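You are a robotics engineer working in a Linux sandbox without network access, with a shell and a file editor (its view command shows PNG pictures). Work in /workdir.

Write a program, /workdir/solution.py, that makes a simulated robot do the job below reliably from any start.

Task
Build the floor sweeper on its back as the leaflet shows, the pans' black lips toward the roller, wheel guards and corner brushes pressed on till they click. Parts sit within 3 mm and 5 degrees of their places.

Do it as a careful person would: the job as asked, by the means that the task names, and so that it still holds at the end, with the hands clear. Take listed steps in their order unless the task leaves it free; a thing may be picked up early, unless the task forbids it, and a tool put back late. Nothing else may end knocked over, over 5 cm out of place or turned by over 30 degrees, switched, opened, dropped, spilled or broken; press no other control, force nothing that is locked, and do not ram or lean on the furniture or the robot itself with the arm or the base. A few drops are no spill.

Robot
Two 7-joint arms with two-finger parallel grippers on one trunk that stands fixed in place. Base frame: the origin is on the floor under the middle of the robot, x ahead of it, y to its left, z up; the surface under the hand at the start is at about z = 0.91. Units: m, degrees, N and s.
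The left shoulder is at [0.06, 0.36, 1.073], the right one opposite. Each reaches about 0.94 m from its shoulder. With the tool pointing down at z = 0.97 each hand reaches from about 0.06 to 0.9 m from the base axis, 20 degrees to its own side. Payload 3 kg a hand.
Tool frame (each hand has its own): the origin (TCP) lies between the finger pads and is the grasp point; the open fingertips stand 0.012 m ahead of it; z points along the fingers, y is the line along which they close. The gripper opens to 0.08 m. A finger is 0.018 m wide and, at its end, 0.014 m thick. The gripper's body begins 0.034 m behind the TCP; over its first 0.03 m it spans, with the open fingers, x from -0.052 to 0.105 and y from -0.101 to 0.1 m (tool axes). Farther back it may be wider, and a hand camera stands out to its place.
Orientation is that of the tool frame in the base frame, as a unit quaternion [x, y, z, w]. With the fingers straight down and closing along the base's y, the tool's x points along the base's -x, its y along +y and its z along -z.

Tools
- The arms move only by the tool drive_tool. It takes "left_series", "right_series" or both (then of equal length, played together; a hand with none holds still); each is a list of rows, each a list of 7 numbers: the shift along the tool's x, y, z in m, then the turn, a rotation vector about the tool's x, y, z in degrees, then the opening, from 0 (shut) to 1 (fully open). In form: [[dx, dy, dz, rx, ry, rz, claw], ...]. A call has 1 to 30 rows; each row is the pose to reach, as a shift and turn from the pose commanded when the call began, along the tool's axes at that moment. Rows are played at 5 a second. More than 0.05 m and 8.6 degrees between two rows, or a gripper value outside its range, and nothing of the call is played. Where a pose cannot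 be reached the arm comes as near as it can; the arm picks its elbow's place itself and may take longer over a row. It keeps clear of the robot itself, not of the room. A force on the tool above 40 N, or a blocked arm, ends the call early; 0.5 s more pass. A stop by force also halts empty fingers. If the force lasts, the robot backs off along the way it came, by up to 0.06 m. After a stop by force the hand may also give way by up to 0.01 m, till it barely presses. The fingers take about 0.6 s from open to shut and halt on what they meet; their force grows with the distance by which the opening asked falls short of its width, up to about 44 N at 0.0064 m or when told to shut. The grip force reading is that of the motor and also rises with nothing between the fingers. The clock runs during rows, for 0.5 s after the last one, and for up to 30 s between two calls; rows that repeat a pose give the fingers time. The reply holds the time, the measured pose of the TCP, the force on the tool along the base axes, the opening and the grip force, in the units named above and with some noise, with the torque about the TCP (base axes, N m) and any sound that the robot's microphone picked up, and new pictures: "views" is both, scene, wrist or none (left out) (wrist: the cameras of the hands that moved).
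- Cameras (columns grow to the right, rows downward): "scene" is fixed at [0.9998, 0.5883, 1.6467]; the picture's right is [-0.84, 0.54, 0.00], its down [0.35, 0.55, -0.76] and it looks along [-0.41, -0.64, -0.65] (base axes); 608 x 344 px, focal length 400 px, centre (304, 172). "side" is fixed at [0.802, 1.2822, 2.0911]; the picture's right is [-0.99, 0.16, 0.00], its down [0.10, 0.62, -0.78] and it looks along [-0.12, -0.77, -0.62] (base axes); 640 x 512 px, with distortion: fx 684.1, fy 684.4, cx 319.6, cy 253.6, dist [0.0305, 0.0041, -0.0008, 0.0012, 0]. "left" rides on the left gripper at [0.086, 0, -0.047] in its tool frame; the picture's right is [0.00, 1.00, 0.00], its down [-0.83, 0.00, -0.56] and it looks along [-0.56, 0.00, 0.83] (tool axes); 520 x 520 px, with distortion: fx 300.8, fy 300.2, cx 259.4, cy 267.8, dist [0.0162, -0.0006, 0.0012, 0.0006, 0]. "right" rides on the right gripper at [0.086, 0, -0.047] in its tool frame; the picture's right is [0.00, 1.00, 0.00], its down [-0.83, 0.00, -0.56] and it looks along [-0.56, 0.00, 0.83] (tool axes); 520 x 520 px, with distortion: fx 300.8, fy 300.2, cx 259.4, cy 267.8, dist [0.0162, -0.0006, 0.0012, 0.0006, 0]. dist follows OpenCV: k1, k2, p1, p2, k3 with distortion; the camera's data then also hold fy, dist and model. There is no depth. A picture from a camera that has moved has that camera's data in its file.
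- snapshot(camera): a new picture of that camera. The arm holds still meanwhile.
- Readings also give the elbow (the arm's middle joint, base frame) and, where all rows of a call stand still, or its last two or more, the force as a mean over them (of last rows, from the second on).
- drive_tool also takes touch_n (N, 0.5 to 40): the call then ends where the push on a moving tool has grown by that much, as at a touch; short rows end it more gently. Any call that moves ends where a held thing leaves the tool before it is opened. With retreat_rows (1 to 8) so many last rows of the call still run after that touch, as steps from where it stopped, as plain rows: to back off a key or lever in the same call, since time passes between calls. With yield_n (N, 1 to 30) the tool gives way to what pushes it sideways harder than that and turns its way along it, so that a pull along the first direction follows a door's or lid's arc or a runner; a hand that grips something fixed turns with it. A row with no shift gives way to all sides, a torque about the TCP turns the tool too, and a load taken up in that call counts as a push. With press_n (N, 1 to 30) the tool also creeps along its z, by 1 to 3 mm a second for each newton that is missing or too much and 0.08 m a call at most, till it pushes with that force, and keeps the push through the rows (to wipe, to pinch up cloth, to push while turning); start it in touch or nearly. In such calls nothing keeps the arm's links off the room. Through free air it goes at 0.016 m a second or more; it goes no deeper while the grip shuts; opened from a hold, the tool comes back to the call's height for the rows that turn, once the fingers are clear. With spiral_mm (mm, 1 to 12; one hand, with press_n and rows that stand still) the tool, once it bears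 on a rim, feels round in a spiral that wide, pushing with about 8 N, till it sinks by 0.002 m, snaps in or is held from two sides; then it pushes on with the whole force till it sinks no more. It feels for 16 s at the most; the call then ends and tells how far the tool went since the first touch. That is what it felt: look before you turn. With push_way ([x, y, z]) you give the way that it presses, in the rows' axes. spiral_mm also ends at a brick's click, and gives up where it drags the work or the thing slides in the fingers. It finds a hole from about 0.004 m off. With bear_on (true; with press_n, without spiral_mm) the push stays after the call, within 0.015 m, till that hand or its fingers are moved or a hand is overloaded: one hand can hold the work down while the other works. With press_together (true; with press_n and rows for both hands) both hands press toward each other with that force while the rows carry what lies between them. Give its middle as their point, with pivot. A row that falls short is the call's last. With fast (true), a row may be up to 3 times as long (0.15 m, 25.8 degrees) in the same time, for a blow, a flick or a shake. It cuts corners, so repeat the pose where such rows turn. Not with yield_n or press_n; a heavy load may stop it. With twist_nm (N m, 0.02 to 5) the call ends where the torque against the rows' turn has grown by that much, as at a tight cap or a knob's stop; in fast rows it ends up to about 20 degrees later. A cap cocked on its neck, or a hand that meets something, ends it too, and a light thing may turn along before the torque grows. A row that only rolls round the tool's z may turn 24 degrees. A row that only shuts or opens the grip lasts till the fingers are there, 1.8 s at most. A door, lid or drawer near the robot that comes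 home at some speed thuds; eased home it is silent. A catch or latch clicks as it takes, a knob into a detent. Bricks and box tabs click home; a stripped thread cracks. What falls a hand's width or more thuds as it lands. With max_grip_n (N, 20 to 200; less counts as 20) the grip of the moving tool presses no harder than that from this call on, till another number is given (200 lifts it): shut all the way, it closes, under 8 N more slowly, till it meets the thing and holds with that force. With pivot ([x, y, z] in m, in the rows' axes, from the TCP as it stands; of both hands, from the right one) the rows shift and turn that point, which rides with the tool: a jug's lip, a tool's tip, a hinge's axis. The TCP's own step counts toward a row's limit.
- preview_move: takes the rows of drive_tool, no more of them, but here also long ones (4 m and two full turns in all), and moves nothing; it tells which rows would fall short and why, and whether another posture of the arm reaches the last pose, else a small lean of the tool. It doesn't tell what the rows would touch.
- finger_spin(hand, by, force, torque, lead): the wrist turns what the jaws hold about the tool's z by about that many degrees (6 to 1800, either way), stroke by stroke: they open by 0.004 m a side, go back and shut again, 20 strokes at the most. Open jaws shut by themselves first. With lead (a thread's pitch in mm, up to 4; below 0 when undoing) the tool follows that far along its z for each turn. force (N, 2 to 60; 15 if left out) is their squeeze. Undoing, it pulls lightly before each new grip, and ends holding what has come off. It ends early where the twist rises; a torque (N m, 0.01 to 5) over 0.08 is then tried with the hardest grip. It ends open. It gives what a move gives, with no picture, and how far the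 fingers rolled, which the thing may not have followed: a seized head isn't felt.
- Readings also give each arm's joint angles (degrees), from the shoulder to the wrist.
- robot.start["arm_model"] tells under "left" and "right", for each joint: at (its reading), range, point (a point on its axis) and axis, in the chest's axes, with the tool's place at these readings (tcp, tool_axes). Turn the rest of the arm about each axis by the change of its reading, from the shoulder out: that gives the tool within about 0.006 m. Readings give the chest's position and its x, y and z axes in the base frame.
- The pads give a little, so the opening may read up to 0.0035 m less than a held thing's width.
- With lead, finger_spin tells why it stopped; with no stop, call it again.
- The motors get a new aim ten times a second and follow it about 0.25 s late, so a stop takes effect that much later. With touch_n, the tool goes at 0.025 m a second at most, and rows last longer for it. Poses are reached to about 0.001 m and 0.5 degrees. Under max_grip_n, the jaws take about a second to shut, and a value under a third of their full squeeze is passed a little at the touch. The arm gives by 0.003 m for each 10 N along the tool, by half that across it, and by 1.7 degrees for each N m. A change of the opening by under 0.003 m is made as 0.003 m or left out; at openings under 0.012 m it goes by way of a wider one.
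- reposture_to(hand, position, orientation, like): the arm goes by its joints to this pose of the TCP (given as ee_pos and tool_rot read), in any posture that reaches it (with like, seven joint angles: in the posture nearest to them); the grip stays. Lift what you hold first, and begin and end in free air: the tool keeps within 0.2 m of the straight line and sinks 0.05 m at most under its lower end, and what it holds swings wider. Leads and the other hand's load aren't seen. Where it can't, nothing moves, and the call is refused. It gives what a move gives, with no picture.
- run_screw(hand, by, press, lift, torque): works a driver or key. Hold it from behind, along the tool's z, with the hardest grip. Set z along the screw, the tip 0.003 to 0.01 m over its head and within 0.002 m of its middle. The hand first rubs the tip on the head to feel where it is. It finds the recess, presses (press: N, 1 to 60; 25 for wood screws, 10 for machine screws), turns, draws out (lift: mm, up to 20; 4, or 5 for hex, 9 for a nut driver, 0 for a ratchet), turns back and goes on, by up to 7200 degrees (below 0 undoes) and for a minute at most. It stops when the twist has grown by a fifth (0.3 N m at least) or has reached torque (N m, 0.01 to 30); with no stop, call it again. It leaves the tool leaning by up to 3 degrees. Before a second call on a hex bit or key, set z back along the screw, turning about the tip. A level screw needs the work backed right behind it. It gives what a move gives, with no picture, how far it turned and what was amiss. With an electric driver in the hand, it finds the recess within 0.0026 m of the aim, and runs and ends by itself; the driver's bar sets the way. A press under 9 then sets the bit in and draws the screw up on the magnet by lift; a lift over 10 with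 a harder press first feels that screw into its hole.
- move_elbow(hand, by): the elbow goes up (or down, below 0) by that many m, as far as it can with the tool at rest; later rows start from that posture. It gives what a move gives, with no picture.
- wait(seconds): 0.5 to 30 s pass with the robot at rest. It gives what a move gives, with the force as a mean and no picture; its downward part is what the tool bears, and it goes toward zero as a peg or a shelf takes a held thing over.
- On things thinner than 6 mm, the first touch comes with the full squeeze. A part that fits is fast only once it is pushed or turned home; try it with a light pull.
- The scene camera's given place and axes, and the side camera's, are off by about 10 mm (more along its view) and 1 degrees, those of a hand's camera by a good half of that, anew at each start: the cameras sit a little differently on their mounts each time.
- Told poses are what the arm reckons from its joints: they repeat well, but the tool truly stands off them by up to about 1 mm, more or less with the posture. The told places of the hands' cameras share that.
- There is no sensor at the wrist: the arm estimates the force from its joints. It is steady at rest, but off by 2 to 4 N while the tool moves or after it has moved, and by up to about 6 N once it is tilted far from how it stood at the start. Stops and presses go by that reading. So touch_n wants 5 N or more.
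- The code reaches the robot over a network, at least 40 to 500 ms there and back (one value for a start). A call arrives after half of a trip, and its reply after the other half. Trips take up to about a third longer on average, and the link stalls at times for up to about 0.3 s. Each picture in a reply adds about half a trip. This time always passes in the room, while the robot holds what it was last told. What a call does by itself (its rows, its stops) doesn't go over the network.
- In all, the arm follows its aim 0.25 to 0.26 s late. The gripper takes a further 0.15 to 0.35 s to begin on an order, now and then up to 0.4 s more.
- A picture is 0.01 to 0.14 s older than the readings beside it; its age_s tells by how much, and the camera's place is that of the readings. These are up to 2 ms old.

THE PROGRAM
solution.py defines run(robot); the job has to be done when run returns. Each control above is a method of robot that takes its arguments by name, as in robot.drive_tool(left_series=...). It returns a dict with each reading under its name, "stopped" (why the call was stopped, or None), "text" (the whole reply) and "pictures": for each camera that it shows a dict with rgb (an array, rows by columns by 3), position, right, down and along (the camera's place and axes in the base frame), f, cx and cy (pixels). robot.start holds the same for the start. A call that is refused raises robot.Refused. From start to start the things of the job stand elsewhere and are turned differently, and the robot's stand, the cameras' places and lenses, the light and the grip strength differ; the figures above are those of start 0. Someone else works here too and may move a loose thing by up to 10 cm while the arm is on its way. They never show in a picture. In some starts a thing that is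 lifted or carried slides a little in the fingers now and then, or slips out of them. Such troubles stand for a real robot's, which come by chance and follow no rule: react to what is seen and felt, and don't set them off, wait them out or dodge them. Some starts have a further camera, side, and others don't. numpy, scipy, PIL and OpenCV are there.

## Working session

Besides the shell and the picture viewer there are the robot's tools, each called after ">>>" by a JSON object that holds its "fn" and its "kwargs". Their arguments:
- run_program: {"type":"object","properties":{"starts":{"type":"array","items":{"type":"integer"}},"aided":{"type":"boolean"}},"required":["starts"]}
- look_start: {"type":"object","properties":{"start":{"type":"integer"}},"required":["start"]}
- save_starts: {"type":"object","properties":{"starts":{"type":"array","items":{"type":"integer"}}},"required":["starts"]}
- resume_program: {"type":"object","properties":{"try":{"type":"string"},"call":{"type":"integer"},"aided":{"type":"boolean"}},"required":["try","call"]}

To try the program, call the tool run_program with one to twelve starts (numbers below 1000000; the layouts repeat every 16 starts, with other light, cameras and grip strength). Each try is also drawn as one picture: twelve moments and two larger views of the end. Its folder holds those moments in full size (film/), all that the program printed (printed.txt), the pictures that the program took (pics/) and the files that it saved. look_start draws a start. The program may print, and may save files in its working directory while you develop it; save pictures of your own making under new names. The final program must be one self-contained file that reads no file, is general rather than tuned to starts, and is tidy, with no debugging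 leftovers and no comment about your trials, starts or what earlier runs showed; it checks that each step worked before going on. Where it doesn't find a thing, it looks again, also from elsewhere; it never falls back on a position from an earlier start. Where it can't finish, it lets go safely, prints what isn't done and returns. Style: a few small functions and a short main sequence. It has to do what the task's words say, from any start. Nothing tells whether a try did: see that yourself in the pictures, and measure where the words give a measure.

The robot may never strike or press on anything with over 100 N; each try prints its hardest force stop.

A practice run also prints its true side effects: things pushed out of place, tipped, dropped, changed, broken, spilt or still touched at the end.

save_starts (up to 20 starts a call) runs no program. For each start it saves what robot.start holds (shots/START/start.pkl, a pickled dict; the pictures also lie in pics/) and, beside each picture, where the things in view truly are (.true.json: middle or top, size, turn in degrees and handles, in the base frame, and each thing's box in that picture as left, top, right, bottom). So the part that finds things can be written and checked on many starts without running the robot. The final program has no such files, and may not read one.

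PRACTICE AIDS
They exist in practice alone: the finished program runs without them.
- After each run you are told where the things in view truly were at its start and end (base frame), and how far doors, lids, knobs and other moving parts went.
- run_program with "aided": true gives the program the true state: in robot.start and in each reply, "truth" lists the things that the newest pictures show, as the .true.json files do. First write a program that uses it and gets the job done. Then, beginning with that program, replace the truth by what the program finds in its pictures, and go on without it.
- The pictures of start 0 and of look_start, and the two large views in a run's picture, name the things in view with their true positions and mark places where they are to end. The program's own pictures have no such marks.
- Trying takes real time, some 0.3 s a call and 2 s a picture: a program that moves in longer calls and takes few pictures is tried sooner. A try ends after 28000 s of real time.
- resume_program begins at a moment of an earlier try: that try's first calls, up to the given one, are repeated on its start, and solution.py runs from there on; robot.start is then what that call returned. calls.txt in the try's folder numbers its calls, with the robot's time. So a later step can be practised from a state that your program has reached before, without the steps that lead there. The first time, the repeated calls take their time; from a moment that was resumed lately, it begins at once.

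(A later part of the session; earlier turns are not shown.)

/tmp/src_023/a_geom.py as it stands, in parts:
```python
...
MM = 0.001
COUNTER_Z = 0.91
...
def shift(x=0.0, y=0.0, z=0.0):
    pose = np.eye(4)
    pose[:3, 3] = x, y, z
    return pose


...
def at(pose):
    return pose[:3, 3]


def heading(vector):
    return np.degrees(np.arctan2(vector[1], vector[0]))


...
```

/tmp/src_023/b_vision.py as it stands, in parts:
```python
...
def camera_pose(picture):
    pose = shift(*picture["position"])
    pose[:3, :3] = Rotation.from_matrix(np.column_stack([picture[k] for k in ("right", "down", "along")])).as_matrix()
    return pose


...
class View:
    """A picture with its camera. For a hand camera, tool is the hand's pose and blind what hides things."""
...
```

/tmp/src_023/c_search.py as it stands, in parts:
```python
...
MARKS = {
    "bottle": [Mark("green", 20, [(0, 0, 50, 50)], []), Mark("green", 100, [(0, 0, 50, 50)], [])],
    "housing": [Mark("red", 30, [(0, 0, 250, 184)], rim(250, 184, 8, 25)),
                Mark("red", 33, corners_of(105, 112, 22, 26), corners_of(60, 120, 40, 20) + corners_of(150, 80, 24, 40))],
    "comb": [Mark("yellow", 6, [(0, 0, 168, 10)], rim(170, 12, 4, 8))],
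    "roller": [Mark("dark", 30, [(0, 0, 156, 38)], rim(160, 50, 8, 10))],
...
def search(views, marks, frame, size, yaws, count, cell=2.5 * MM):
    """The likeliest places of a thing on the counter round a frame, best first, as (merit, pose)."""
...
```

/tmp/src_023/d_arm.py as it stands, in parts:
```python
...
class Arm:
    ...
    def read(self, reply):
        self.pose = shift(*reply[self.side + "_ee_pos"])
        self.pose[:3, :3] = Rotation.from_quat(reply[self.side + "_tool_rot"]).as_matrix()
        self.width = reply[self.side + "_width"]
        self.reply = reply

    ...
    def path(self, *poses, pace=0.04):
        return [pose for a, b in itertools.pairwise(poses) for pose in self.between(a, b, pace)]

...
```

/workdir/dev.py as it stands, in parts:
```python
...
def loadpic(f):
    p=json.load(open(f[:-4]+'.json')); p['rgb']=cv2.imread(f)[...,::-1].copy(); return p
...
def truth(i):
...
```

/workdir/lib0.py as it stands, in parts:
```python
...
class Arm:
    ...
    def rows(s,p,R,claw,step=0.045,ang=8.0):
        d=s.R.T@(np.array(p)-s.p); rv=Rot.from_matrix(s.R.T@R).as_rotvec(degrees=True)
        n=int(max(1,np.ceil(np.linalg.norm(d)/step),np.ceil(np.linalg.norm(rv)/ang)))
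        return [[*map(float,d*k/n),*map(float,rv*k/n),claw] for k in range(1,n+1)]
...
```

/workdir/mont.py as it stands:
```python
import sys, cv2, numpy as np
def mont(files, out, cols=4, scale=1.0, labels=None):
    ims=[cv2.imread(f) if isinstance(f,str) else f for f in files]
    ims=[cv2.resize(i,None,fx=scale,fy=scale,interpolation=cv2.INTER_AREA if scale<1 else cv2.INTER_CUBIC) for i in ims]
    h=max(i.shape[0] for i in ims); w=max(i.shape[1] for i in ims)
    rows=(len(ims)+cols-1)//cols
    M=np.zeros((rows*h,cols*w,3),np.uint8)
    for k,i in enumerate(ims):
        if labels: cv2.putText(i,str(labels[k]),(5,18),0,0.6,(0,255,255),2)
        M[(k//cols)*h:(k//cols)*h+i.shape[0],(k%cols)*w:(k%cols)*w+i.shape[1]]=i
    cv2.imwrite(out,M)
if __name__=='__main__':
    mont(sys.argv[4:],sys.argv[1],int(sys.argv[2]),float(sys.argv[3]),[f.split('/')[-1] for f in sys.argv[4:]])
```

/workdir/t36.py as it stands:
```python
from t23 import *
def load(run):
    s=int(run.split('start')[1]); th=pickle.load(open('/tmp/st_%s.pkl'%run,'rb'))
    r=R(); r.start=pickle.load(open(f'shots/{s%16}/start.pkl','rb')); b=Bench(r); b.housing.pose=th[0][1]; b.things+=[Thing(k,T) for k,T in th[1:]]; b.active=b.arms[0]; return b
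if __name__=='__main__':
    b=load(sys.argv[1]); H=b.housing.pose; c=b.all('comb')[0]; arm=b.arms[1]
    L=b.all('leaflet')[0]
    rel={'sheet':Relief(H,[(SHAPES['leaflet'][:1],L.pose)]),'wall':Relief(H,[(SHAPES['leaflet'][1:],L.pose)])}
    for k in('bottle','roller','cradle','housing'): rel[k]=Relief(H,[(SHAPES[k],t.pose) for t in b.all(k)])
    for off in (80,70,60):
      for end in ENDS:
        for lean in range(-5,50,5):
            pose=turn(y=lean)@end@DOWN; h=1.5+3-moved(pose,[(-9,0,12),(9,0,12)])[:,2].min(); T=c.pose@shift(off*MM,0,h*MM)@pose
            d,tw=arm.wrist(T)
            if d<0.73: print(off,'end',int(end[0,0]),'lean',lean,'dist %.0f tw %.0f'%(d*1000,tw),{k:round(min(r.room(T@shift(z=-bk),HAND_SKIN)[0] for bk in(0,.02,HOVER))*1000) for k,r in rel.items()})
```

>>> {"fn": "run_program", "kwargs": {"starts": [131,132,133,134,135,136,137,138,139,140]}}

```text
start 131: the program ran to its end; ended at 905 s after 345 calls; force stops 0; side effects: none; picture: runs/028_start131/film.png
truly, at the start (base frame, m): red sweeper housing middle [0.634, 0.001, 0.934], turned -137.0 degrees; yellow comb middle [0.877, 0.141, 0.914], turned -137.0 degrees; brush roller middle [0.922, 0.023, 0.94], turned -139.0 degrees; grey dust pan middle [0.761, 0.238, 0.934], turned -127.0 degrees; grey dust pan middle [0.808, 0.16, 0.934], turned -136.0 degrees; sweeper wheel middle [0.34, -0.175, 0.942], turned -136.0 degrees; sweeper wheel middle [0.393, -0.23, 0.942], turned -136.0 degrees; sweeper wheel middle [0.446, -0.285, 0.942], turned -136.0 degrees; sweeper wheel middle [0.498, -0.34, 0.942], turned -136.0 degrees; black wheel guard middle [0.495, -0.102, 0.917], turned -134.0 degrees; black wheel guard middle [0.446, -0.161, 0.917],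 turned -129.0 degrees; corner brush middle [0.548, -0.257, 0.922], turned 162.0 degrees; corner brush middle [0.808, -0.108, 0.922], turned -144.0 degrees; corner brush middle [0.645, -0.239, 0.922], turned -27.0 degrees; corner brush middle [0.572, -0.432, 0.922], turned -59.0 degrees; wheel rack middle [0.42, -0.258, 0.928], turned -136.0 degrees
truly, at the end (base frame, m): red sweeper housing middle [0.636, -0.001, 0.934], turned -137.0 degrees; yellow comb middle [0.637, -0.001, 0.918], turned -137.0 degrees; brush roller middle [0.637, 0.0, 0.945], turned -136.0 degrees; grey dust pan middle [0.677, -0.043, 0.938], turned -136.0 degrees; grey dust pan middle [0.597, 0.041, 0.938], turned 43.0 degrees; sweeper wheel middle [0.754, 0.029, 0.942], turned -136.0 degrees; sweeper wheel middle [0.674, 0.113, 0.942], turned -136.0 degrees; sweeper wheel middle [0.6, -0.115, 0.942], turned -137.0 degrees; sweeper wheel middle [0.521, -0.032, 0.942], turned -137.0 degrees; black wheel guard middle [0.713, 0.072, 0.957], turned -137.0 degrees; black wheel guard middle [0.56, -0.074, 0.957], turned -137.0 degrees; corner brush middle [0.792, -0.012, 0.954], turned -90.0 degrees; corner brush middle [0.639, -0.157, 0.954], turned -10.0 degrees; corner brush middle [0.481, 0.01, 0.954], turned 17.0 degrees; corner brush middle [0.634, 0.155, 0.954], turned 48.0 degrees
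truly, parts that move: top sink unit drawer slides from 0 (shut) to 475 (open) mm: 0 at the start, 0 to 0 on the way, 0 at the end
the sweeper is built

start 132: the program ran to its end; ended at 82 s after 38 calls; force stops 0; side effects: none; picture: runs/028_start132/film.png
truly, at the start (base frame, m): red sweeper housing middle [0.454, 0.467, 0.934], turned -92.0 degrees; yellow comb middle [0.576, 0.715, 0.914], turned -92.0 degrees; brush roller middle [0.645, 0.667, 0.94], turned -94.0 degrees; grey dust pan middle [0.354, 0.706, 0.934], turned -84.0 degrees; grey dust pan middle [0.459, 0.721, 0.934], turned -72.0 degrees; sweeper wheel middle [0.385, 0.129, 0.942], turned -92.0 degrees; sweeper wheel middle [0.461, 0.126, 0.942], turned -92.0 degrees; sweeper wheel middle [0.537, 0.124, 0.942], turned -92.0 degrees; sweeper wheel middle [0.613, 0.122, 0.942], turned -92.0 degrees; black wheel guard middle [0.436, 0.293, 0.917], turned -86.0 degrees; black wheel guard middle [0.415, 0.21, 0.917], turned -86.0 degrees; corner brush middle [0.567, 0.24, 0.922], turned 85.0 degrees; corner brush middle [0.633, 0.255, 0.922], turned 136.0 degrees; corner brush middle [0.662, 0.358, 0.922], turned 171.0 degrees; corner brush middle [0.647, 0.495, 0.922], turned -40.0 degrees; wheel rack middle [0.5, 0.125, 0.928], turned -92.0 degrees
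truly, at the end (base frame, m): red sweeper housing middle [0.454, 0.467, 0.934], turned -92.0 degrees; yellow comb middle [0.576, 0.715, 0.914], turned -92.0 degrees; brush roller middle [0.645, 0.667, 0.94], turned -94.0 degrees; grey dust pan middle [0.354, 0.706, 0.934], turned -84.0 degrees; grey dust pan middle [0.459, 0.721, 0.934], turned -72.0 degrees; sweeper wheel middle [0.385, 0.129, 0.942], turned -92.0 degrees; sweeper wheel middle [0.461, 0.126, 0.942], turned -92.0 degrees; sweeper wheel middle [0.537, 0.124, 0.942], turned -92.0 degrees; sweeper wheel middle [0.613, 0.122, 0.942], turned -92.0 degrees; black wheel guard middle [0.436, 0.293, 0.917], turned -86.0 degrees; black wheel guard middle [0.415, 0.21, 0.917], turned -86.0 degrees; corner brush middle [0.567, 0.24, 0.922], turned 85.0 degrees; corner brush middle [0.633, 0.255, 0.922], turned 136.0 degrees; corner brush middle [0.662, 0.358, 0.922], turned 171.0 degrees; corner brush middle [0.647, 0.495, 0.922], turned -40.0 degrees
truly, parts that move: top sink unit drawer slides from 0 (shut) to 475 (open) mm: 0 at the start, 0 to 0 on the way, 0 at the end
the left hand's camera could not be calibrated, so that hand stays idle
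stopped: the housing is not to be seen
looking again: no comb is to be seen
looking again: the housing is not to be seen
looking again: the housing is not to be seen
looking again: the housing is not to be seen
looking again: the housing is not to be seen
looking again: the housing is not to be seen
looking again: the housing is not to be seen
looking again: the housing is not to be seen
looking again: the housing is not to be seen
looking again: the housing is not to be seen
not done: comb, roller, pan, wheel, guard, brush

start 133: the program ran to its end; ended at 613 s after 143 calls; force stops 0; side effects: none; picture: runs/028_start133/film.png
truly, at the start (base frame, m): red sweeper housing middle [0.581, -0.003, 0.934], turned -140.0 degrees; yellow comb middle [0.906, 0.006, 0.914], turned -126.0 degrees; brush roller middle [0.857, 0.073, 0.94], turned -135.0 degrees; grey dust pan middle [0.689, 0.237, 0.934], turned -134.0 degrees; grey dust pan middle [0.805, 0.136, 0.934], turned -131.0 degrees; sweeper wheel middle [0.271, -0.205, 0.942], turned -132.0 degrees; sweeper wheel middle [0.328, -0.256, 0.942], turned -132.0 degrees; sweeper wheel middle [0.385, -0.306, 0.942], turned -132.0 degrees; sweeper wheel middle [0.441, -0.357, 0.942], turned -132.0 degrees; black wheel guard middle [0.429, -0.112, 0.917], turned -129.0 degrees; black wheel guard middle [0.354, -0.157, 0.917], turned -140.0 degrees; corner brush middle [0.526, -0.206, 0.922], turned 43.0 degrees; corner brush middle [0.468, -0.255, 0.922], turned 38.0 degrees; corner brush middle [0.674, -0.163, 0.922], turned 112.0 degrees; corner brush middle [0.565, -0.255, 0.922], turned 53.0 degrees; wheel rack middle [0.357, -0.281, 0.928], turned -132.0 degrees
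truly, at the end (base frame, m): red sweeper housing middle [0.581, -0.003, 0.934], turned -140.0 degrees; yellow comb middle [0.907, -0.062, 0.914], turned -127.0 degrees; brush roller middle [0.857, 0.073, 0.94], turned -135.0 degrees; grey dust pan middle [0.689, 0.237, 0.934], turned -134.0 degrees; grey dust pan middle [0.805, 0.136, 0.934], turned -131.0 degrees; sweeper wheel middle [0.271, -0.205, 0.942], turned -132.0 degrees; sweeper wheel middle [0.328, -0.256, 0.942], turned -132.0 degrees; sweeper wheel middle [0.385, -0.306, 0.942], turned -132.0 degrees; sweeper wheel middle [0.441, -0.357, 0.942], turned -132.0 degrees; black wheel guard middle [0.429, -0.112, 0.917], turned -129.0 degrees; black wheel guard middle [0.354, -0.157, 0.917], turned -140.0 degrees; corner brush middle [0.526, -0.206, 0.922], turned 43.0 degrees; corner brush middle [0.468, -0.255, 0.922], turned 38.0 degrees; corner brush middle [0.674, -0.163, 0.922], turned 112.0 degrees; corner brush middle [0.565, -0.255, 0.922], turned 53.0 degrees
truly, parts that move: top sink unit drawer slides from 0 (shut) to 475 (open) mm: 0 at the start, 0 to 0 on the way, 0 at the end
looking again: the comb is not where it was
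looking again: no hand gets at the comb
looking again: no hand gets at the comb
looking again: no hand gets at the comb
looking again: no hand gets at the comb
looking again: no hand gets at the comb
looking again: no hand gets at the comb
looking again: no hand gets at the comb
looking again: no hand gets at the comb
looking again: no hand gets at the comb
not done: comb, roller, pan, wheel, guard, brush

start 134: the program ran to its end; ended at 812 s after 320 calls; force stops 0; side effects: none; picture: runs/028_start134/film.png
truly, at the start (base frame, m): red sweeper housing middle [0.723, 0.059, 0.934], turned -138.0 degrees; yellow comb middle [0.915, 0.2, 0.914], turned -141.0 degrees; brush roller middle [0.966, 0.158, 0.94], turned -132.0 degrees; grey dust pan middle [0.79, 0.347, 0.934], turned -140.0 degrees; grey dust pan middle [0.884, 0.283, 0.934], turned -129.0 degrees; sweeper wheel middle [0.418, -0.097, 0.942], turned -142.0 degrees; sweeper wheel middle [0.465, -0.157, 0.942], turned -142.0 degrees; sweeper wheel middle [0.511, -0.217, 0.942], turned -142.0 degrees; sweeper wheel middle [0.558, -0.277, 0.942], turned -142.0 degrees; black wheel guard middle [0.576, -0.044, 0.917], turned -132.0 degrees; black wheel guard middle [0.47, -0.037, 0.917], turned -137.0 degrees; corner brush middle [0.572, 0.159, 0.922], turned -77.0 degrees; corner brush middle [0.59, -0.166, 0.922], turned 40.0 degrees; corner brush middle [0.674, -0.155, 0.922], turned 51.0 degrees; corner brush middle [0.639, -0.213, 0.922], turned 44.0 degrees; wheel rack middle [0.488, -0.188, 0.928], turned -142.0 degrees
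truly, at the end (base frame, m): red sweeper housing middle [0.723, 0.057, 0.934], turned -139.0 degrees; yellow comb middle [0.723, 0.057, 0.918], turned -138.0 degrees; brush roller middle [0.723, 0.057, 0.945], turned -139.0 degrees; grey dust pan middle [0.685, 0.101, 0.938], turned 41.0 degrees; grey dust pan middle [0.761, 0.014, 0.938], turned -139.0 degrees; sweeper wheel middle [0.682, -0.056, 0.942], turned -139.0 degrees; sweeper wheel middle [0.605, 0.031, 0.942], turned -139.0 degrees; sweeper wheel middle [0.764, 0.17, 0.942], turned -139.0 degrees; sweeper wheel middle [0.841, 0.083, 0.942], turned -139.0 degrees; black wheel guard middle [0.802, 0.126, 0.957], turned -139.0 degrees; black wheel guard middle [0.643, -0.013, 0.957], turned -139.0 degrees; corner brush middle [0.726, 0.212, 0.954], turned -77.0 degrees; corner brush middle [0.568, 0.074, 0.954], turned 103.0 degrees; corner brush middle [0.877, 0.039, 0.954], turned 28.0 degrees; corner brush middle [0.72, -0.099, 0.954], turned 169.0 degrees
truly, parts that move: top sink unit drawer slides from 0 (shut) to 475 (open) mm: 0 at the start, 0 to 0 on the way, 0 at the end
the sweeper is built

start 135: the program ran to its end; ended at 704 s after 311 calls; force stops 0; side effects: none; picture: runs/028_start135/film.png
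truly, at the start (base frame, m): red sweeper housing middle [0.615, 0.108, 0.934], turned -133.0 degrees; yellow comb middle [0.862, 0.23, 0.914], turned -131.0 degrees; brush roller middle [0.91, 0.162, 0.94], turned -124.0 degrees; grey dust pan middle [0.72, 0.341, 0.934], turned -133.0 degrees; grey dust pan middle [0.8, 0.282, 0.934], turned -128.0 degrees; sweeper wheel middle [0.314, -0.064, 0.942], turned -135.0 degrees; sweeper wheel middle [0.367, -0.118, 0.942], turned -135.0 degrees; sweeper wheel middle [0.42, -0.172, 0.942], turned -135.0 degrees; sweeper wheel middle [0.474, -0.226, 0.942], turned -135.0 degrees; black wheel guard middle [0.457, -0.006, 0.917], turned -135.0 degrees; black wheel guard middle [0.434, -0.084, 0.917], turned -135.0 degrees; corner brush middle [0.732, -0.03, 0.922], turned -69.0 degrees; corner brush middle [0.574, -0.204, 0.922], turned -147.0 degrees; corner brush middle [0.644, -0.123, 0.922], turned 67.0 degrees; corner brush middle [0.516, -0.315, 0.922], turned -25.0 degrees; sweeper leaflet middle [0.798, -0.198, 1.043], turned -135.0 degrees
truly, at the end (base frame, m): red sweeper housing middle [0.613, 0.108, 0.934], turned -133.0 degrees; yellow comb middle [0.613, 0.108, 0.918], turned -133.0 degrees; brush roller middle [0.614, 0.108, 0.945], turned -133.0 degrees; grey dust pan middle [0.572, 0.147, 0.938], turned 47.0 degrees; grey dust pan middle [0.656, 0.068, 0.938], turned -133.0 degrees; sweeper wheel middle [0.728, 0.145, 0.942], turned -133.0 degrees; sweeper wheel middle [0.499, 0.07, 0.942], turned -133.0 degrees; sweeper wheel middle [0.584, -0.009, 0.942], turned -133.0 degrees; sweeper wheel middle [0.643, 0.224, 0.942], turned -133.0 degrees; black wheel guard middle [0.685, 0.185, 0.957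], turned -133.0 degrees; black wheel guard middle [0.542, 0.03, 0.957], turned -132.0 degrees; corner brush middle [0.769, 0.106, 0.954], turned -62.0 degrees; corner brush middle [0.601, 0.263, 0.954], turned -154.0 degrees; corner brush middle [0.626, -0.048, 0.954], turned 96.0 degrees; corner brush middle [0.458, 0.109, 0.954], turned 36.0 degrees
truly, parts that move: top sink unit drawer slides from 0 (shut) to 475 (open) mm: 0 at the start, 0 to 0 on the way, 0 at the end
the sweeper is built

start 136: the program ran to its end; ended at 714 s after 323 calls; force stops 0; side effects: none; picture: runs/028_start136/film.png
truly, at the start (base frame, m): red sweeper housing middle [0.673, 0.056, 0.934], turned -134.0 degrees; yellow comb middle [0.902, 0.222, 0.914], turned -146.0 degrees; brush roller middle [0.929, 0.142, 0.94], turned -138.0 degrees; grey dust pan middle [0.77, 0.303, 0.934], turned -131.0 degrees; grey dust pan middle [0.827, 0.243, 0.934], turned -135.0 degrees; sweeper wheel middle [0.355, -0.11, 0.942], turned -135.0 degrees; sweeper wheel middle [0.409, -0.164, 0.942], turned -135.0 degrees; sweeper wheel middle [0.463, -0.217, 0.942], turned -135.0 degrees; sweeper wheel middle [0.517, -0.271, 0.942], turned -135.0 degrees; black wheel guard middle [0.548, -0.073, 0.917], turned 45.0 degrees; black wheel guard middle [0.473, -0.098, 0.917], turned -133.0 degrees; corner brush middle [0.596, -0.38, 0.922], turned 24.0 degrees; corner brush middle [0.446, 0.023, 0.922], turned -77.0 degrees; corner brush middle [0.641, -0.167, 0.922], turned -136.0 degrees; corner brush middle [0.552, -0.208, 0.922], turned -148.0 degrees; wheel rack middle [0.436, -0.191, 0.928], turned -135.0 degrees
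truly, at the end (base frame, m): red sweeper housing middle [0.673, 0.058, 0.934], turned -134.0 degrees; yellow comb middle [0.674, 0.059, 0.918], turned -134.0 degrees; brush roller middle [0.674, 0.058, 0.945], turned -134.0 degrees; grey dust pan middle [0.632, 0.098, 0.938], turned 46.0 degrees; grey dust pan middle [0.715, 0.018, 0.938], turned -134.0 degrees; sweeper wheel middle [0.559, 0.022, 0.942], turned -134.0 degrees; sweeper wheel middle [0.788, 0.094, 0.942], turned -134.0 degrees; sweeper wheel middle [0.643, -0.058, 0.942], turned -134.0 degrees; sweeper wheel middle [0.704, 0.174, 0.942], turned -134.0 degrees; black wheel guard middle [0.6, -0.018, 0.957], turned 46.0 degrees; black wheel guard middle [0.746, 0.134, 0.957], turned -134.0 degrees; corner brush middle [0.518, 0.061, 0.954], turned 139.0 degrees; corner brush middle [0.684, -0.098, 0.954], turned -20.0 degrees; corner brush middle [0.663, 0.213, 0.954], turned -140.0 degrees; corner brush middle [0.829, 0.054, 0.954], turned -43.0 degrees
truly, parts that move: top sink unit drawer slides from 0 (shut) to 475 (open) mm: 0 at the start, 0 to 0 on the way, 0 at the end
the sweeper is built

start 137: the program ran to its end; ended at 653 s after 313 calls; force stops 0; side effects: none; picture: runs/028_start137/film.png
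truly, at the start (base frame, m): red sweeper housing middle [0.647, 0.134, 0.934], turned -140.0 degrees; yellow comb middle [0.889, 0.264, 0.914], turned -138.0 degrees; brush roller middle [0.931, 0.221, 0.94], turned -136.0 degrees; grey dust pan middle [0.764, 0.357, 0.934], turned -136.0 degrees; grey dust pan middle [0.835, 0.303, 0.934], turned -132.0 degrees; sweeper wheel middle [0.351, -0.047, 0.942], turned -138.0 degrees; sweeper wheel middle [0.401, -0.104, 0.942], turned -138.0 degrees; sweeper wheel middle [0.452, -0.161, 0.942], turned -138.0 degrees; sweeper wheel middle [0.502, -0.217, 0.942], turned -138.0 degrees; black wheel guard middle [0.498, 0.027, 0.917], turned -134.0 degrees; black wheel guard middle [0.458, -0.049, 0.917], turned -135.0 degrees; corner brush middle [0.589, -0.084, 0.922], turned -80.0 degrees; corner brush middle [0.553, -0.147, 0.922], turned -27.0 degrees; corner brush middle [0.73, -0.032, 0.922], turned 45.0 degrees; corner brush middle [0.62, -0.295, 0.922], turned -44.0 degrees; wheel rack middle [0.427, -0.133, 0.928], turned -138.0 degrees
truly, at the end (base frame, m): red sweeper housing middle [0.646, 0.134, 0.934], turned -140.0 degrees; yellow comb middle [0.646, 0.134, 0.918], turned -140.0 degrees; brush roller middle [0.647, 0.134, 0.945], turned -140.0 degrees; grey dust pan middle [0.61, 0.178, 0.938], turned 40.0 degrees; grey dust pan middle [0.685, 0.089, 0.938], turned -140.0 degrees; sweeper wheel middle [0.765, 0.158, 0.942], turned -140.0 degrees; sweeper wheel middle [0.603, 0.021, 0.942], turned -140.0 degrees; sweeper wheel middle [0.529, 0.11, 0.942], turned -140.0 degrees; sweeper wheel middle [0.69, 0.246, 0.942], turned -140.0 degrees; black wheel guard middle [0.727, 0.202, 0.957], turned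 -140.0 degrees; black wheel guard middle [0.566, 0.066, 0.957], turned -139.0 degrees; corner brush middle [0.801, 0.113, 0.954], turned -77.0 degrees; corner brush middle [0.64, -0.022, 0.954], turned 29.0 degrees; corner brush middle [0.653, 0.289, 0.954], turned 51.0 degrees; corner brush middle [0.492, 0.154, 0.954], turned 14.0 degrees
truly, parts that move: top sink unit drawer slides from 0 (shut) to 475 (open) mm: 0 at the start, 0 to 0 on the way, 0 at the end
the sweeper is built

start 138: the program ran to its end; ended at 816 s after 337 calls; force stops 0; side effects: none; picture: runs/028_start138/film.png
truly, at the start (base frame, m): red sweeper housing middle [0.643, 0.002, 0.934], turned -136.0 degrees; yellow comb middle [0.878, 0.121, 0.914], turned -135.0 degrees; brush roller middle [0.937, 0.06, 0.94], turned -118.0 degrees; grey dust pan middle [0.777, 0.241, 0.934], turned -141.0 degrees; grey dust pan middle [0.856, 0.183, 0.934], turned -136.0 degrees; sweeper wheel middle [0.343, -0.184, 0.942], turned -132.0 degrees; sweeper wheel middle [0.399, -0.235, 0.942], turned -132.0 degrees; sweeper wheel middle [0.456, -0.286, 0.942], turned -132.0 degrees; sweeper wheel middle [0.513, -0.336, 0.942], turned -132.0 degrees; black wheel guard middle [0.515, -0.128, 0.917], turned -136.0 degrees; black wheel guard middle [0.465, -0.176, 0.917], turned -137.0 degrees; corner brush middle [0.744, -0.161, 0.922], turned -33.0 degrees; corner brush middle [0.562, -0.281, 0.922], turned 9.0 degrees; corner brush middle [0.615, -0.319, 0.922], turned -42.0 degrees; corner brush middle [0.566, -0.415, 0.922], turned -38.0 degrees; wheel rack middle [0.428, -0.261, 0.928], turned -132.0 degrees
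truly, at the end (base frame, m): red sweeper housing middle [0.644, -0.004, 0.934], turned -136.0 degrees; yellow comb middle [0.644, -0.004, 0.918], turned -136.0 degrees; brush roller middle [0.644, -0.004, 0.945], turned 44.0 degrees; grey dust pan middle [0.604, 0.038, 0.938], turned 44.0 degrees; grey dust pan middle [0.685, -0.046, 0.938], turned -136.0 degrees; sweeper wheel middle [0.607, -0.118, 0.942], turned -136.0 degrees; sweeper wheel middle [0.681, 0.111, 0.942], turned -137.0 degrees; sweeper wheel middle [0.76, 0.026, 0.942], turned -137.0 degrees; sweeper wheel middle [0.528, -0.035, 0.942], turned -136.0 degrees; black wheel guard middle [0.567, -0.077, 0.957], turned -136.0 degrees; black wheel guard middle [0.72, 0.068, 0.957], turned -136.0 degrees; corner brush middle [0.799, -0.015, 0.954], turned 13.0 degrees; corner brush middle [0.641, 0.151, 0.954], turned 72.0 degrees; corner brush middle [0.647, -0.16, 0.954], turned 92.0 degrees; corner brush middle [0.489, 0.007, 0.954], turned 83.0 degrees
truly, parts that move: top sink unit drawer slides from 0 (shut) to 475 (open) mm: 0 at the start, 0 to 0 on the way, 0 at the end
the sweeper is built

start 139: the program ran to its end; ended at 756 s after 332 calls; force stops 0; side effects: none; picture: runs/028_start139/film.png
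truly, at the start (base frame, m): red sweeper housing middle [0.613, 0.096, 0.934], turned -131.0 degrees; yellow comb middle [0.831, 0.238, 0.914], turned -126.0 degrees; brush roller middle [0.874, 0.182, 0.94], turned -137.0 degrees; grey dust pan middle [0.75, 0.353, 0.934], turned -135.0 degrees; grey dust pan middle [0.782, 0.281, 0.934], turned -135.0 degrees; sweeper wheel middle [0.3, -0.062, 0.942], turned -134.0 degrees; sweeper wheel middle [0.355, -0.115, 0.942], turned -134.0 degrees; sweeper wheel middle [0.409, -0.168, 0.942], turned -134.0 degrees; sweeper wheel middle [0.464, -0.221, 0.942], turned -134.0 degrees; black wheel guard middle [0.49, -0.038, 0.917], turned -134.0 degrees; black wheel guard middle [0.421, -0.071, 0.917], turned -133.0 degrees; corner brush middle [0.76, -0.007, 0.922], turned 1.0 degrees; corner brush middle [0.518, -0.166, 0.922], turned 52.0 degrees; corner brush middle [0.716, -0.058, 0.922], turned 26.0 degrees; corner brush middle [0.577, -0.196, 0.922], turned 138.0 degrees; wheel rack middle [0.383, -0.142, 0.928], turned -134.0 degrees
truly, at the end (base frame, m): red sweeper housing middle [0.619, 0.1, 0.934], turned -131.0 degrees; yellow comb middle [0.62, 0.1, 0.918], turned -131.0 degrees; brush roller middle [0.62, 0.1, 0.945], turned -131.0 degrees; grey dust pan middle [0.664, 0.061, 0.938], turned -131.0 degrees; grey dust pan middle [0.576, 0.138, 0.938], turned 49.0 degrees; sweeper wheel middle [0.732, 0.141, 0.942], turned -130.0 degrees; sweeper wheel middle [0.507, 0.058, 0.942], turned -131.0 degrees; sweeper wheel middle [0.595, -0.018, 0.942], turned -130.0 degrees; sweeper wheel middle [0.645, 0.218, 0.942], turned -131.0 degrees; black wheel guard middle [0.688, 0.18, 0.957], turned -130.0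 degrees; black wheel guard middle [0.55, 0.02, 0.957], turned -131.0 degrees; corner brush middle [0.464, 0.095, 0.954], turned 3.0 degrees; corner brush middle [0.638, -0.055, 0.954], turned 118.0 degrees; corner brush middle [0.775, 0.104, 0.954], turned 34.0 degrees; corner brush middle [0.601, 0.254, 0.954], turned 144.0 degrees
truly, parts that move: top sink unit drawer slides from 0 (shut) to 475 (open) mm: 0 at the start, 0 to 0 on the way, 0 at the end
looking again: the pan is not where it was
the sweeper is built

start 140: the program ran to its end; ended at 670 s after 313 calls; force stops 0; side effects: none; picture: runs/028_start140/film.png
truly, at the start (base frame, m): red sweeper housing middle [0.462, 0.454, 0.934], turned -91.0 degrees; yellow comb middle [0.508, 0.726, 0.914], turned -87.0 degrees; brush roller middle [0.651, 0.683, 0.94], turned -93.0 degrees; grey dust pan middle [0.343, 0.695, 0.934], turned -84.0 degrees; grey dust pan middle [0.449, 0.705, 0.934], turned 92.0 degrees; sweeper wheel middle [0.379, 0.095, 0.942], turned -87.0 degrees; sweeper wheel middle [0.455, 0.099, 0.942], turned -87.0 degrees; sweeper wheel middle [0.531, 0.103, 0.942], turned -87.0 degrees; sweeper wheel middle [0.606, 0.108, 0.942], turned -87.0 degrees; black wheel guard middle [0.448, 0.283, 0.917], turned -87.0 degrees; black wheel guard middle [0.426, 0.199, 0.917], turned -84.0 degrees; corner brush middle [0.647, 0.357, 0.922], turned 90.0 degrees; corner brush middle [0.642, 0.21, 0.922], turned 132.0 degrees; corner brush middle [0.599, 0.271, 0.922], turned 3.0 degrees; corner brush middle [0.653, 0.469, 0.922], turned 113.0 degrees; wheel rack middle [0.493, 0.101, 0.928], turned -87.0 degrees
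truly, at the end (base frame, m): red sweeper housing middle [0.464, 0.455, 0.934], turned -91.0 degrees; yellow comb middle [0.464, 0.455, 0.918], turned -91.0 degrees; brush roller middle [0.464, 0.455, 0.945], turned -91.0 degrees; grey dust pan middle [0.523, 0.455, 0.938], turned -91.0 degrees; grey dust pan middle [0.406, 0.456, 0.938], turned 89.0 degrees; sweeper wheel middle [0.405, 0.351, 0.942], turned -91.0 degrees; sweeper wheel middle [0.524, 0.56, 0.942], turned -91.0 degrees; sweeper wheel middle [0.521, 0.349, 0.942], turned -91.0 degrees; sweeper wheel middle [0.408, 0.562, 0.942], turned -91.0 degrees; black wheel guard middle [0.462, 0.349, 0.957], turned -91.0 degrees; black wheel guard middle [0.466, 0.56, 0.957], turned -91.0 degrees; corner brush middle [0.347, 0.351, 0.954], turned 100.0 degrees; corner brush middle [0.577, 0.348, 0.954], turned 158.0 degrees; corner brush middle [0.581, 0.558, 0.954], turned 77.0 degrees; corner brush middle [0.351, 0.561, 0.954], turned 131.0 degrees
truly, parts that move: top sink unit drawer slides from 0 (shut) to 475 (open) mm: 0 at the start, 0 to 0 on the way, 0 at the end
looking again: the fingers missed the brush
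the sweeper is built
```

```bash
cd /workdir; P=runs/028_start132/pics; ls $P | grep png | tr '\n' ' '; python3 mont.py v/a.png 5 0.55 $(ls $P/*.png | grep -v 000_ | head -15)
```

```text
000_left.png 000_right.png 000_scene.png 000_side.png 003_scene.png 009_left.png 011_left.png 014_left.png 016_left.png 019_left.png 021_left.png 025_scene.png 028_left.png 030_left.png 033_left.png 035_left.png 039_left.png 041_left.png 044_left.png 046_left.png 
```

View /workdir/v/a.png

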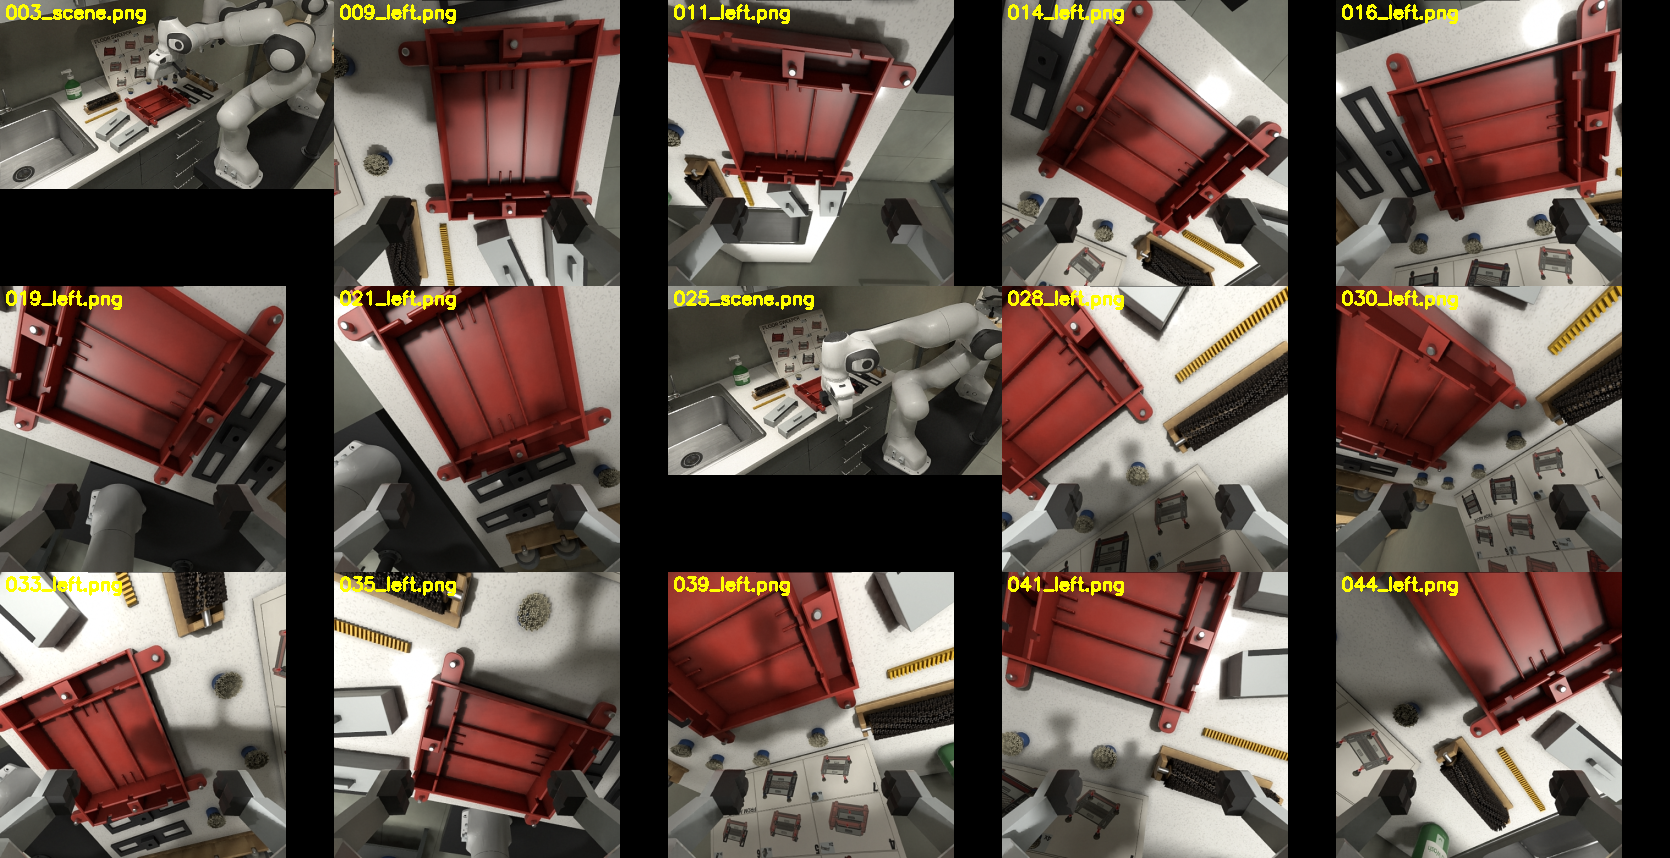

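>>> {"fn": "save_starts", "kwargs": {"starts": [132,133]}}

```text
shots/132: start.pkl, pics/000_scene.true.json, pics/000_right.true.json, pics/000_left.true.json, pics/000_side.true.json
shots/133: start.pkl, pics/000_scene.true.json, pics/000_right.true.json, pics/000_left.true.json, pics/000_side.true.json
```

```bash
cd /workdir && export OMP_NUM_THREADS=1 && cat > t42.py <<'EOF'
from dev import *
import sys,os
def glimpse(pics):
    m,p=search([View(q,camera_pose(q)) for q in pics], MARKS["housing"], shift(0.55, 0, COUNTER_Z), (0.6, 0.9), range(0, 180, 5), 1, 8 * MM)[0]
    return m,p
def err(p,T): return int(np.linalg.norm((at(p)-at(T))[:2])*1000), int((heading(p[:3,0])-heading(T[:3,0])+90)%180-90)
seen=set(); rows=[]
for d in sorted(glob.glob('/workdir/runs/0*_start*'),reverse=True):
    s=int(d.split('start')[-1]); sc=sorted(glob.glob(d+'/pics/00[1-9]_scene.png')); hand=sorted(glob.glob(d+'/pics/0[01][0-9]_left.png')+glob.glob(d+'/pics/0[01][0-9]_right.png'))
    if s in seen or not sc or int(d.split('/')[-1][:3])<12 or not os.path.exists(d+'/pics/000_scene.png') or d.split('/')[-1][:3] in('021','025','026','027'): continue
    seen.add(s); T=truth(s)['housing'][0]
    a=loadpic(sc[0]); b=loadpic(d+'/pics/000_scene.png'); side=[loadpic(f) for f in glob.glob(d+'/pics/000_side.png')]
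    r=[glimpse(x) for x in ([a],[b],[a,b],[a,b]+side)]
    e=[err(p,T) for m,p in r]; rows.append((s,len(side),e,[m for m,p in r]))
    if max(max(x[0]/40,abs(x[1])/10) for x in e)>1 : print(s,len(side),e,np.round([m for m,p in r],2))
print(len(rows),'with side',sum(r[1] for r in rows)); E=np.abs([r[2] for r in rows]); print(np.percentile(E,[50,90,100],axis=0).reshape(3,-1)); print(np.percentile([r[3] for r in rows],[0,10,50],axis=0).round(2))
EOF
time timeout 570 python3 t42.py
```

```text
real	9m30.015s
user	9m28.347s
sys	0m0.900s
```

```bash
cd /workdir && export OMP_NUM_THREADS=1 && python3 - <<'EOF'
import re
s=open('t42.py').read()
s=s.replace("    seen.add(s); T=","    seen.add(s)\n    if s%2!=int(sys.argv[1]): continue\n    T=").replace("for x in ([a],[b],[a,b],[a,b]+side)","for x in ([a],[a,b]+side)")
open('t42.py','w').write(s)
EOF
(timeout 560 python3 -u t42.py 0 > /tmp/g0.txt & timeout 560 python3 -u t42.py 1 > /tmp/g1.txt; wait); cat /tmp/g0.txt /tmp/g1.txt
```

```text
132 1 [(46, 87), (28, -3)] [0.43 0.4 ]
130 1 [(54, -1), (47, -1)] [0.75 0.58]
34 1 [(41, -1), (12, -1)] [0.66 0.57]
45 with side 45
[[20.   1.  15.   1. ]
 [31.6  2.  26.8  3. ]
 [54.  87.  47.   3. ]]
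[[0.39 0.4 ]
 [0.53 0.5 ]
 [0.69 0.61]]
131 1 [(45, 2), (53, 87)] [0.42 0.39]
103 1 [(15, -12), (0, 3)] [0.4  0.34]
91 1 [(46, 1), (46, -4)] [0.63 0.58]
47 with side 47
[[15.   2.  13.   2. ]
 [34.4  3.  35.   3. ]
 [46.  12.  53.  87. ]]
[[0.4  0.34]
 [0.55 0.52]
 [0.69 0.65]]
```

```bash
cd /workdir && P=runs/028_start133/pics; ls $P | grep png | sed -n 28,50p | tr '\n' ' '; python3 mont.py v/a.png 3 0.8 runs/028_start133/film/11_*.png $(ls $P/*.png | tail -2); cat t39.py | head -50
```

```text
068_right.png 071_right.png 073_right.png 076_right.png 079_right.png 081_right.png 084_right.png 086_right.png 092_left.png 095_left.png 097_left.png 100_left.png 102_left.png 104_left.png 107_left.png 110_left.png 112_left.png 114_left.png 116_left.png 119_left.png 121_left.png 123_left.png 125_left.png from t36 import *
run=sys.argv[1]
for dy,dx in [tuple(map(float,a.split(','))) for a in sys.argv[2:]]:
    b=load(run); H=b.housing.pose; c=b.all('comb')[0]; L=b.all('leaflet')[0]; L.pose=L.pose@shift(dx*MM,dy*MM); b.active=b.arms[1]
    for step in range(3):
        t=time.time(); P=plan_fitting(b,[c]); t=time.time()-t
        if P is NO_PLAN: print(dy,dx,'none %.0fs'%t,flush=True); break
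        T=taking(P); rel=b.relief(c); r=np.min([rel.room(T@shift(z=-bk),HAND_SKIN) for bk in(0,.02,HOVER)],0)*1000
        print(dy,dx,'%.1f'%P.cost,P.arm.side,P.nudge,fmt(P.twin),fmt(P.grasp),r.round(),'reach %.0f'%((STRETCH-P.arm.wrist(T)[0])*1000),'%.0fs'%t,flush=True)
        if P.nudge==NO_NUDGE: break
        before=c.pose; c.pose=shift(*at(before@P.twin)[:2])@turn(z=P.nudge.skew)@shift(*-at(before)[:2])@before; print('   ->',fmt(inverse(H)@c.pose))
```

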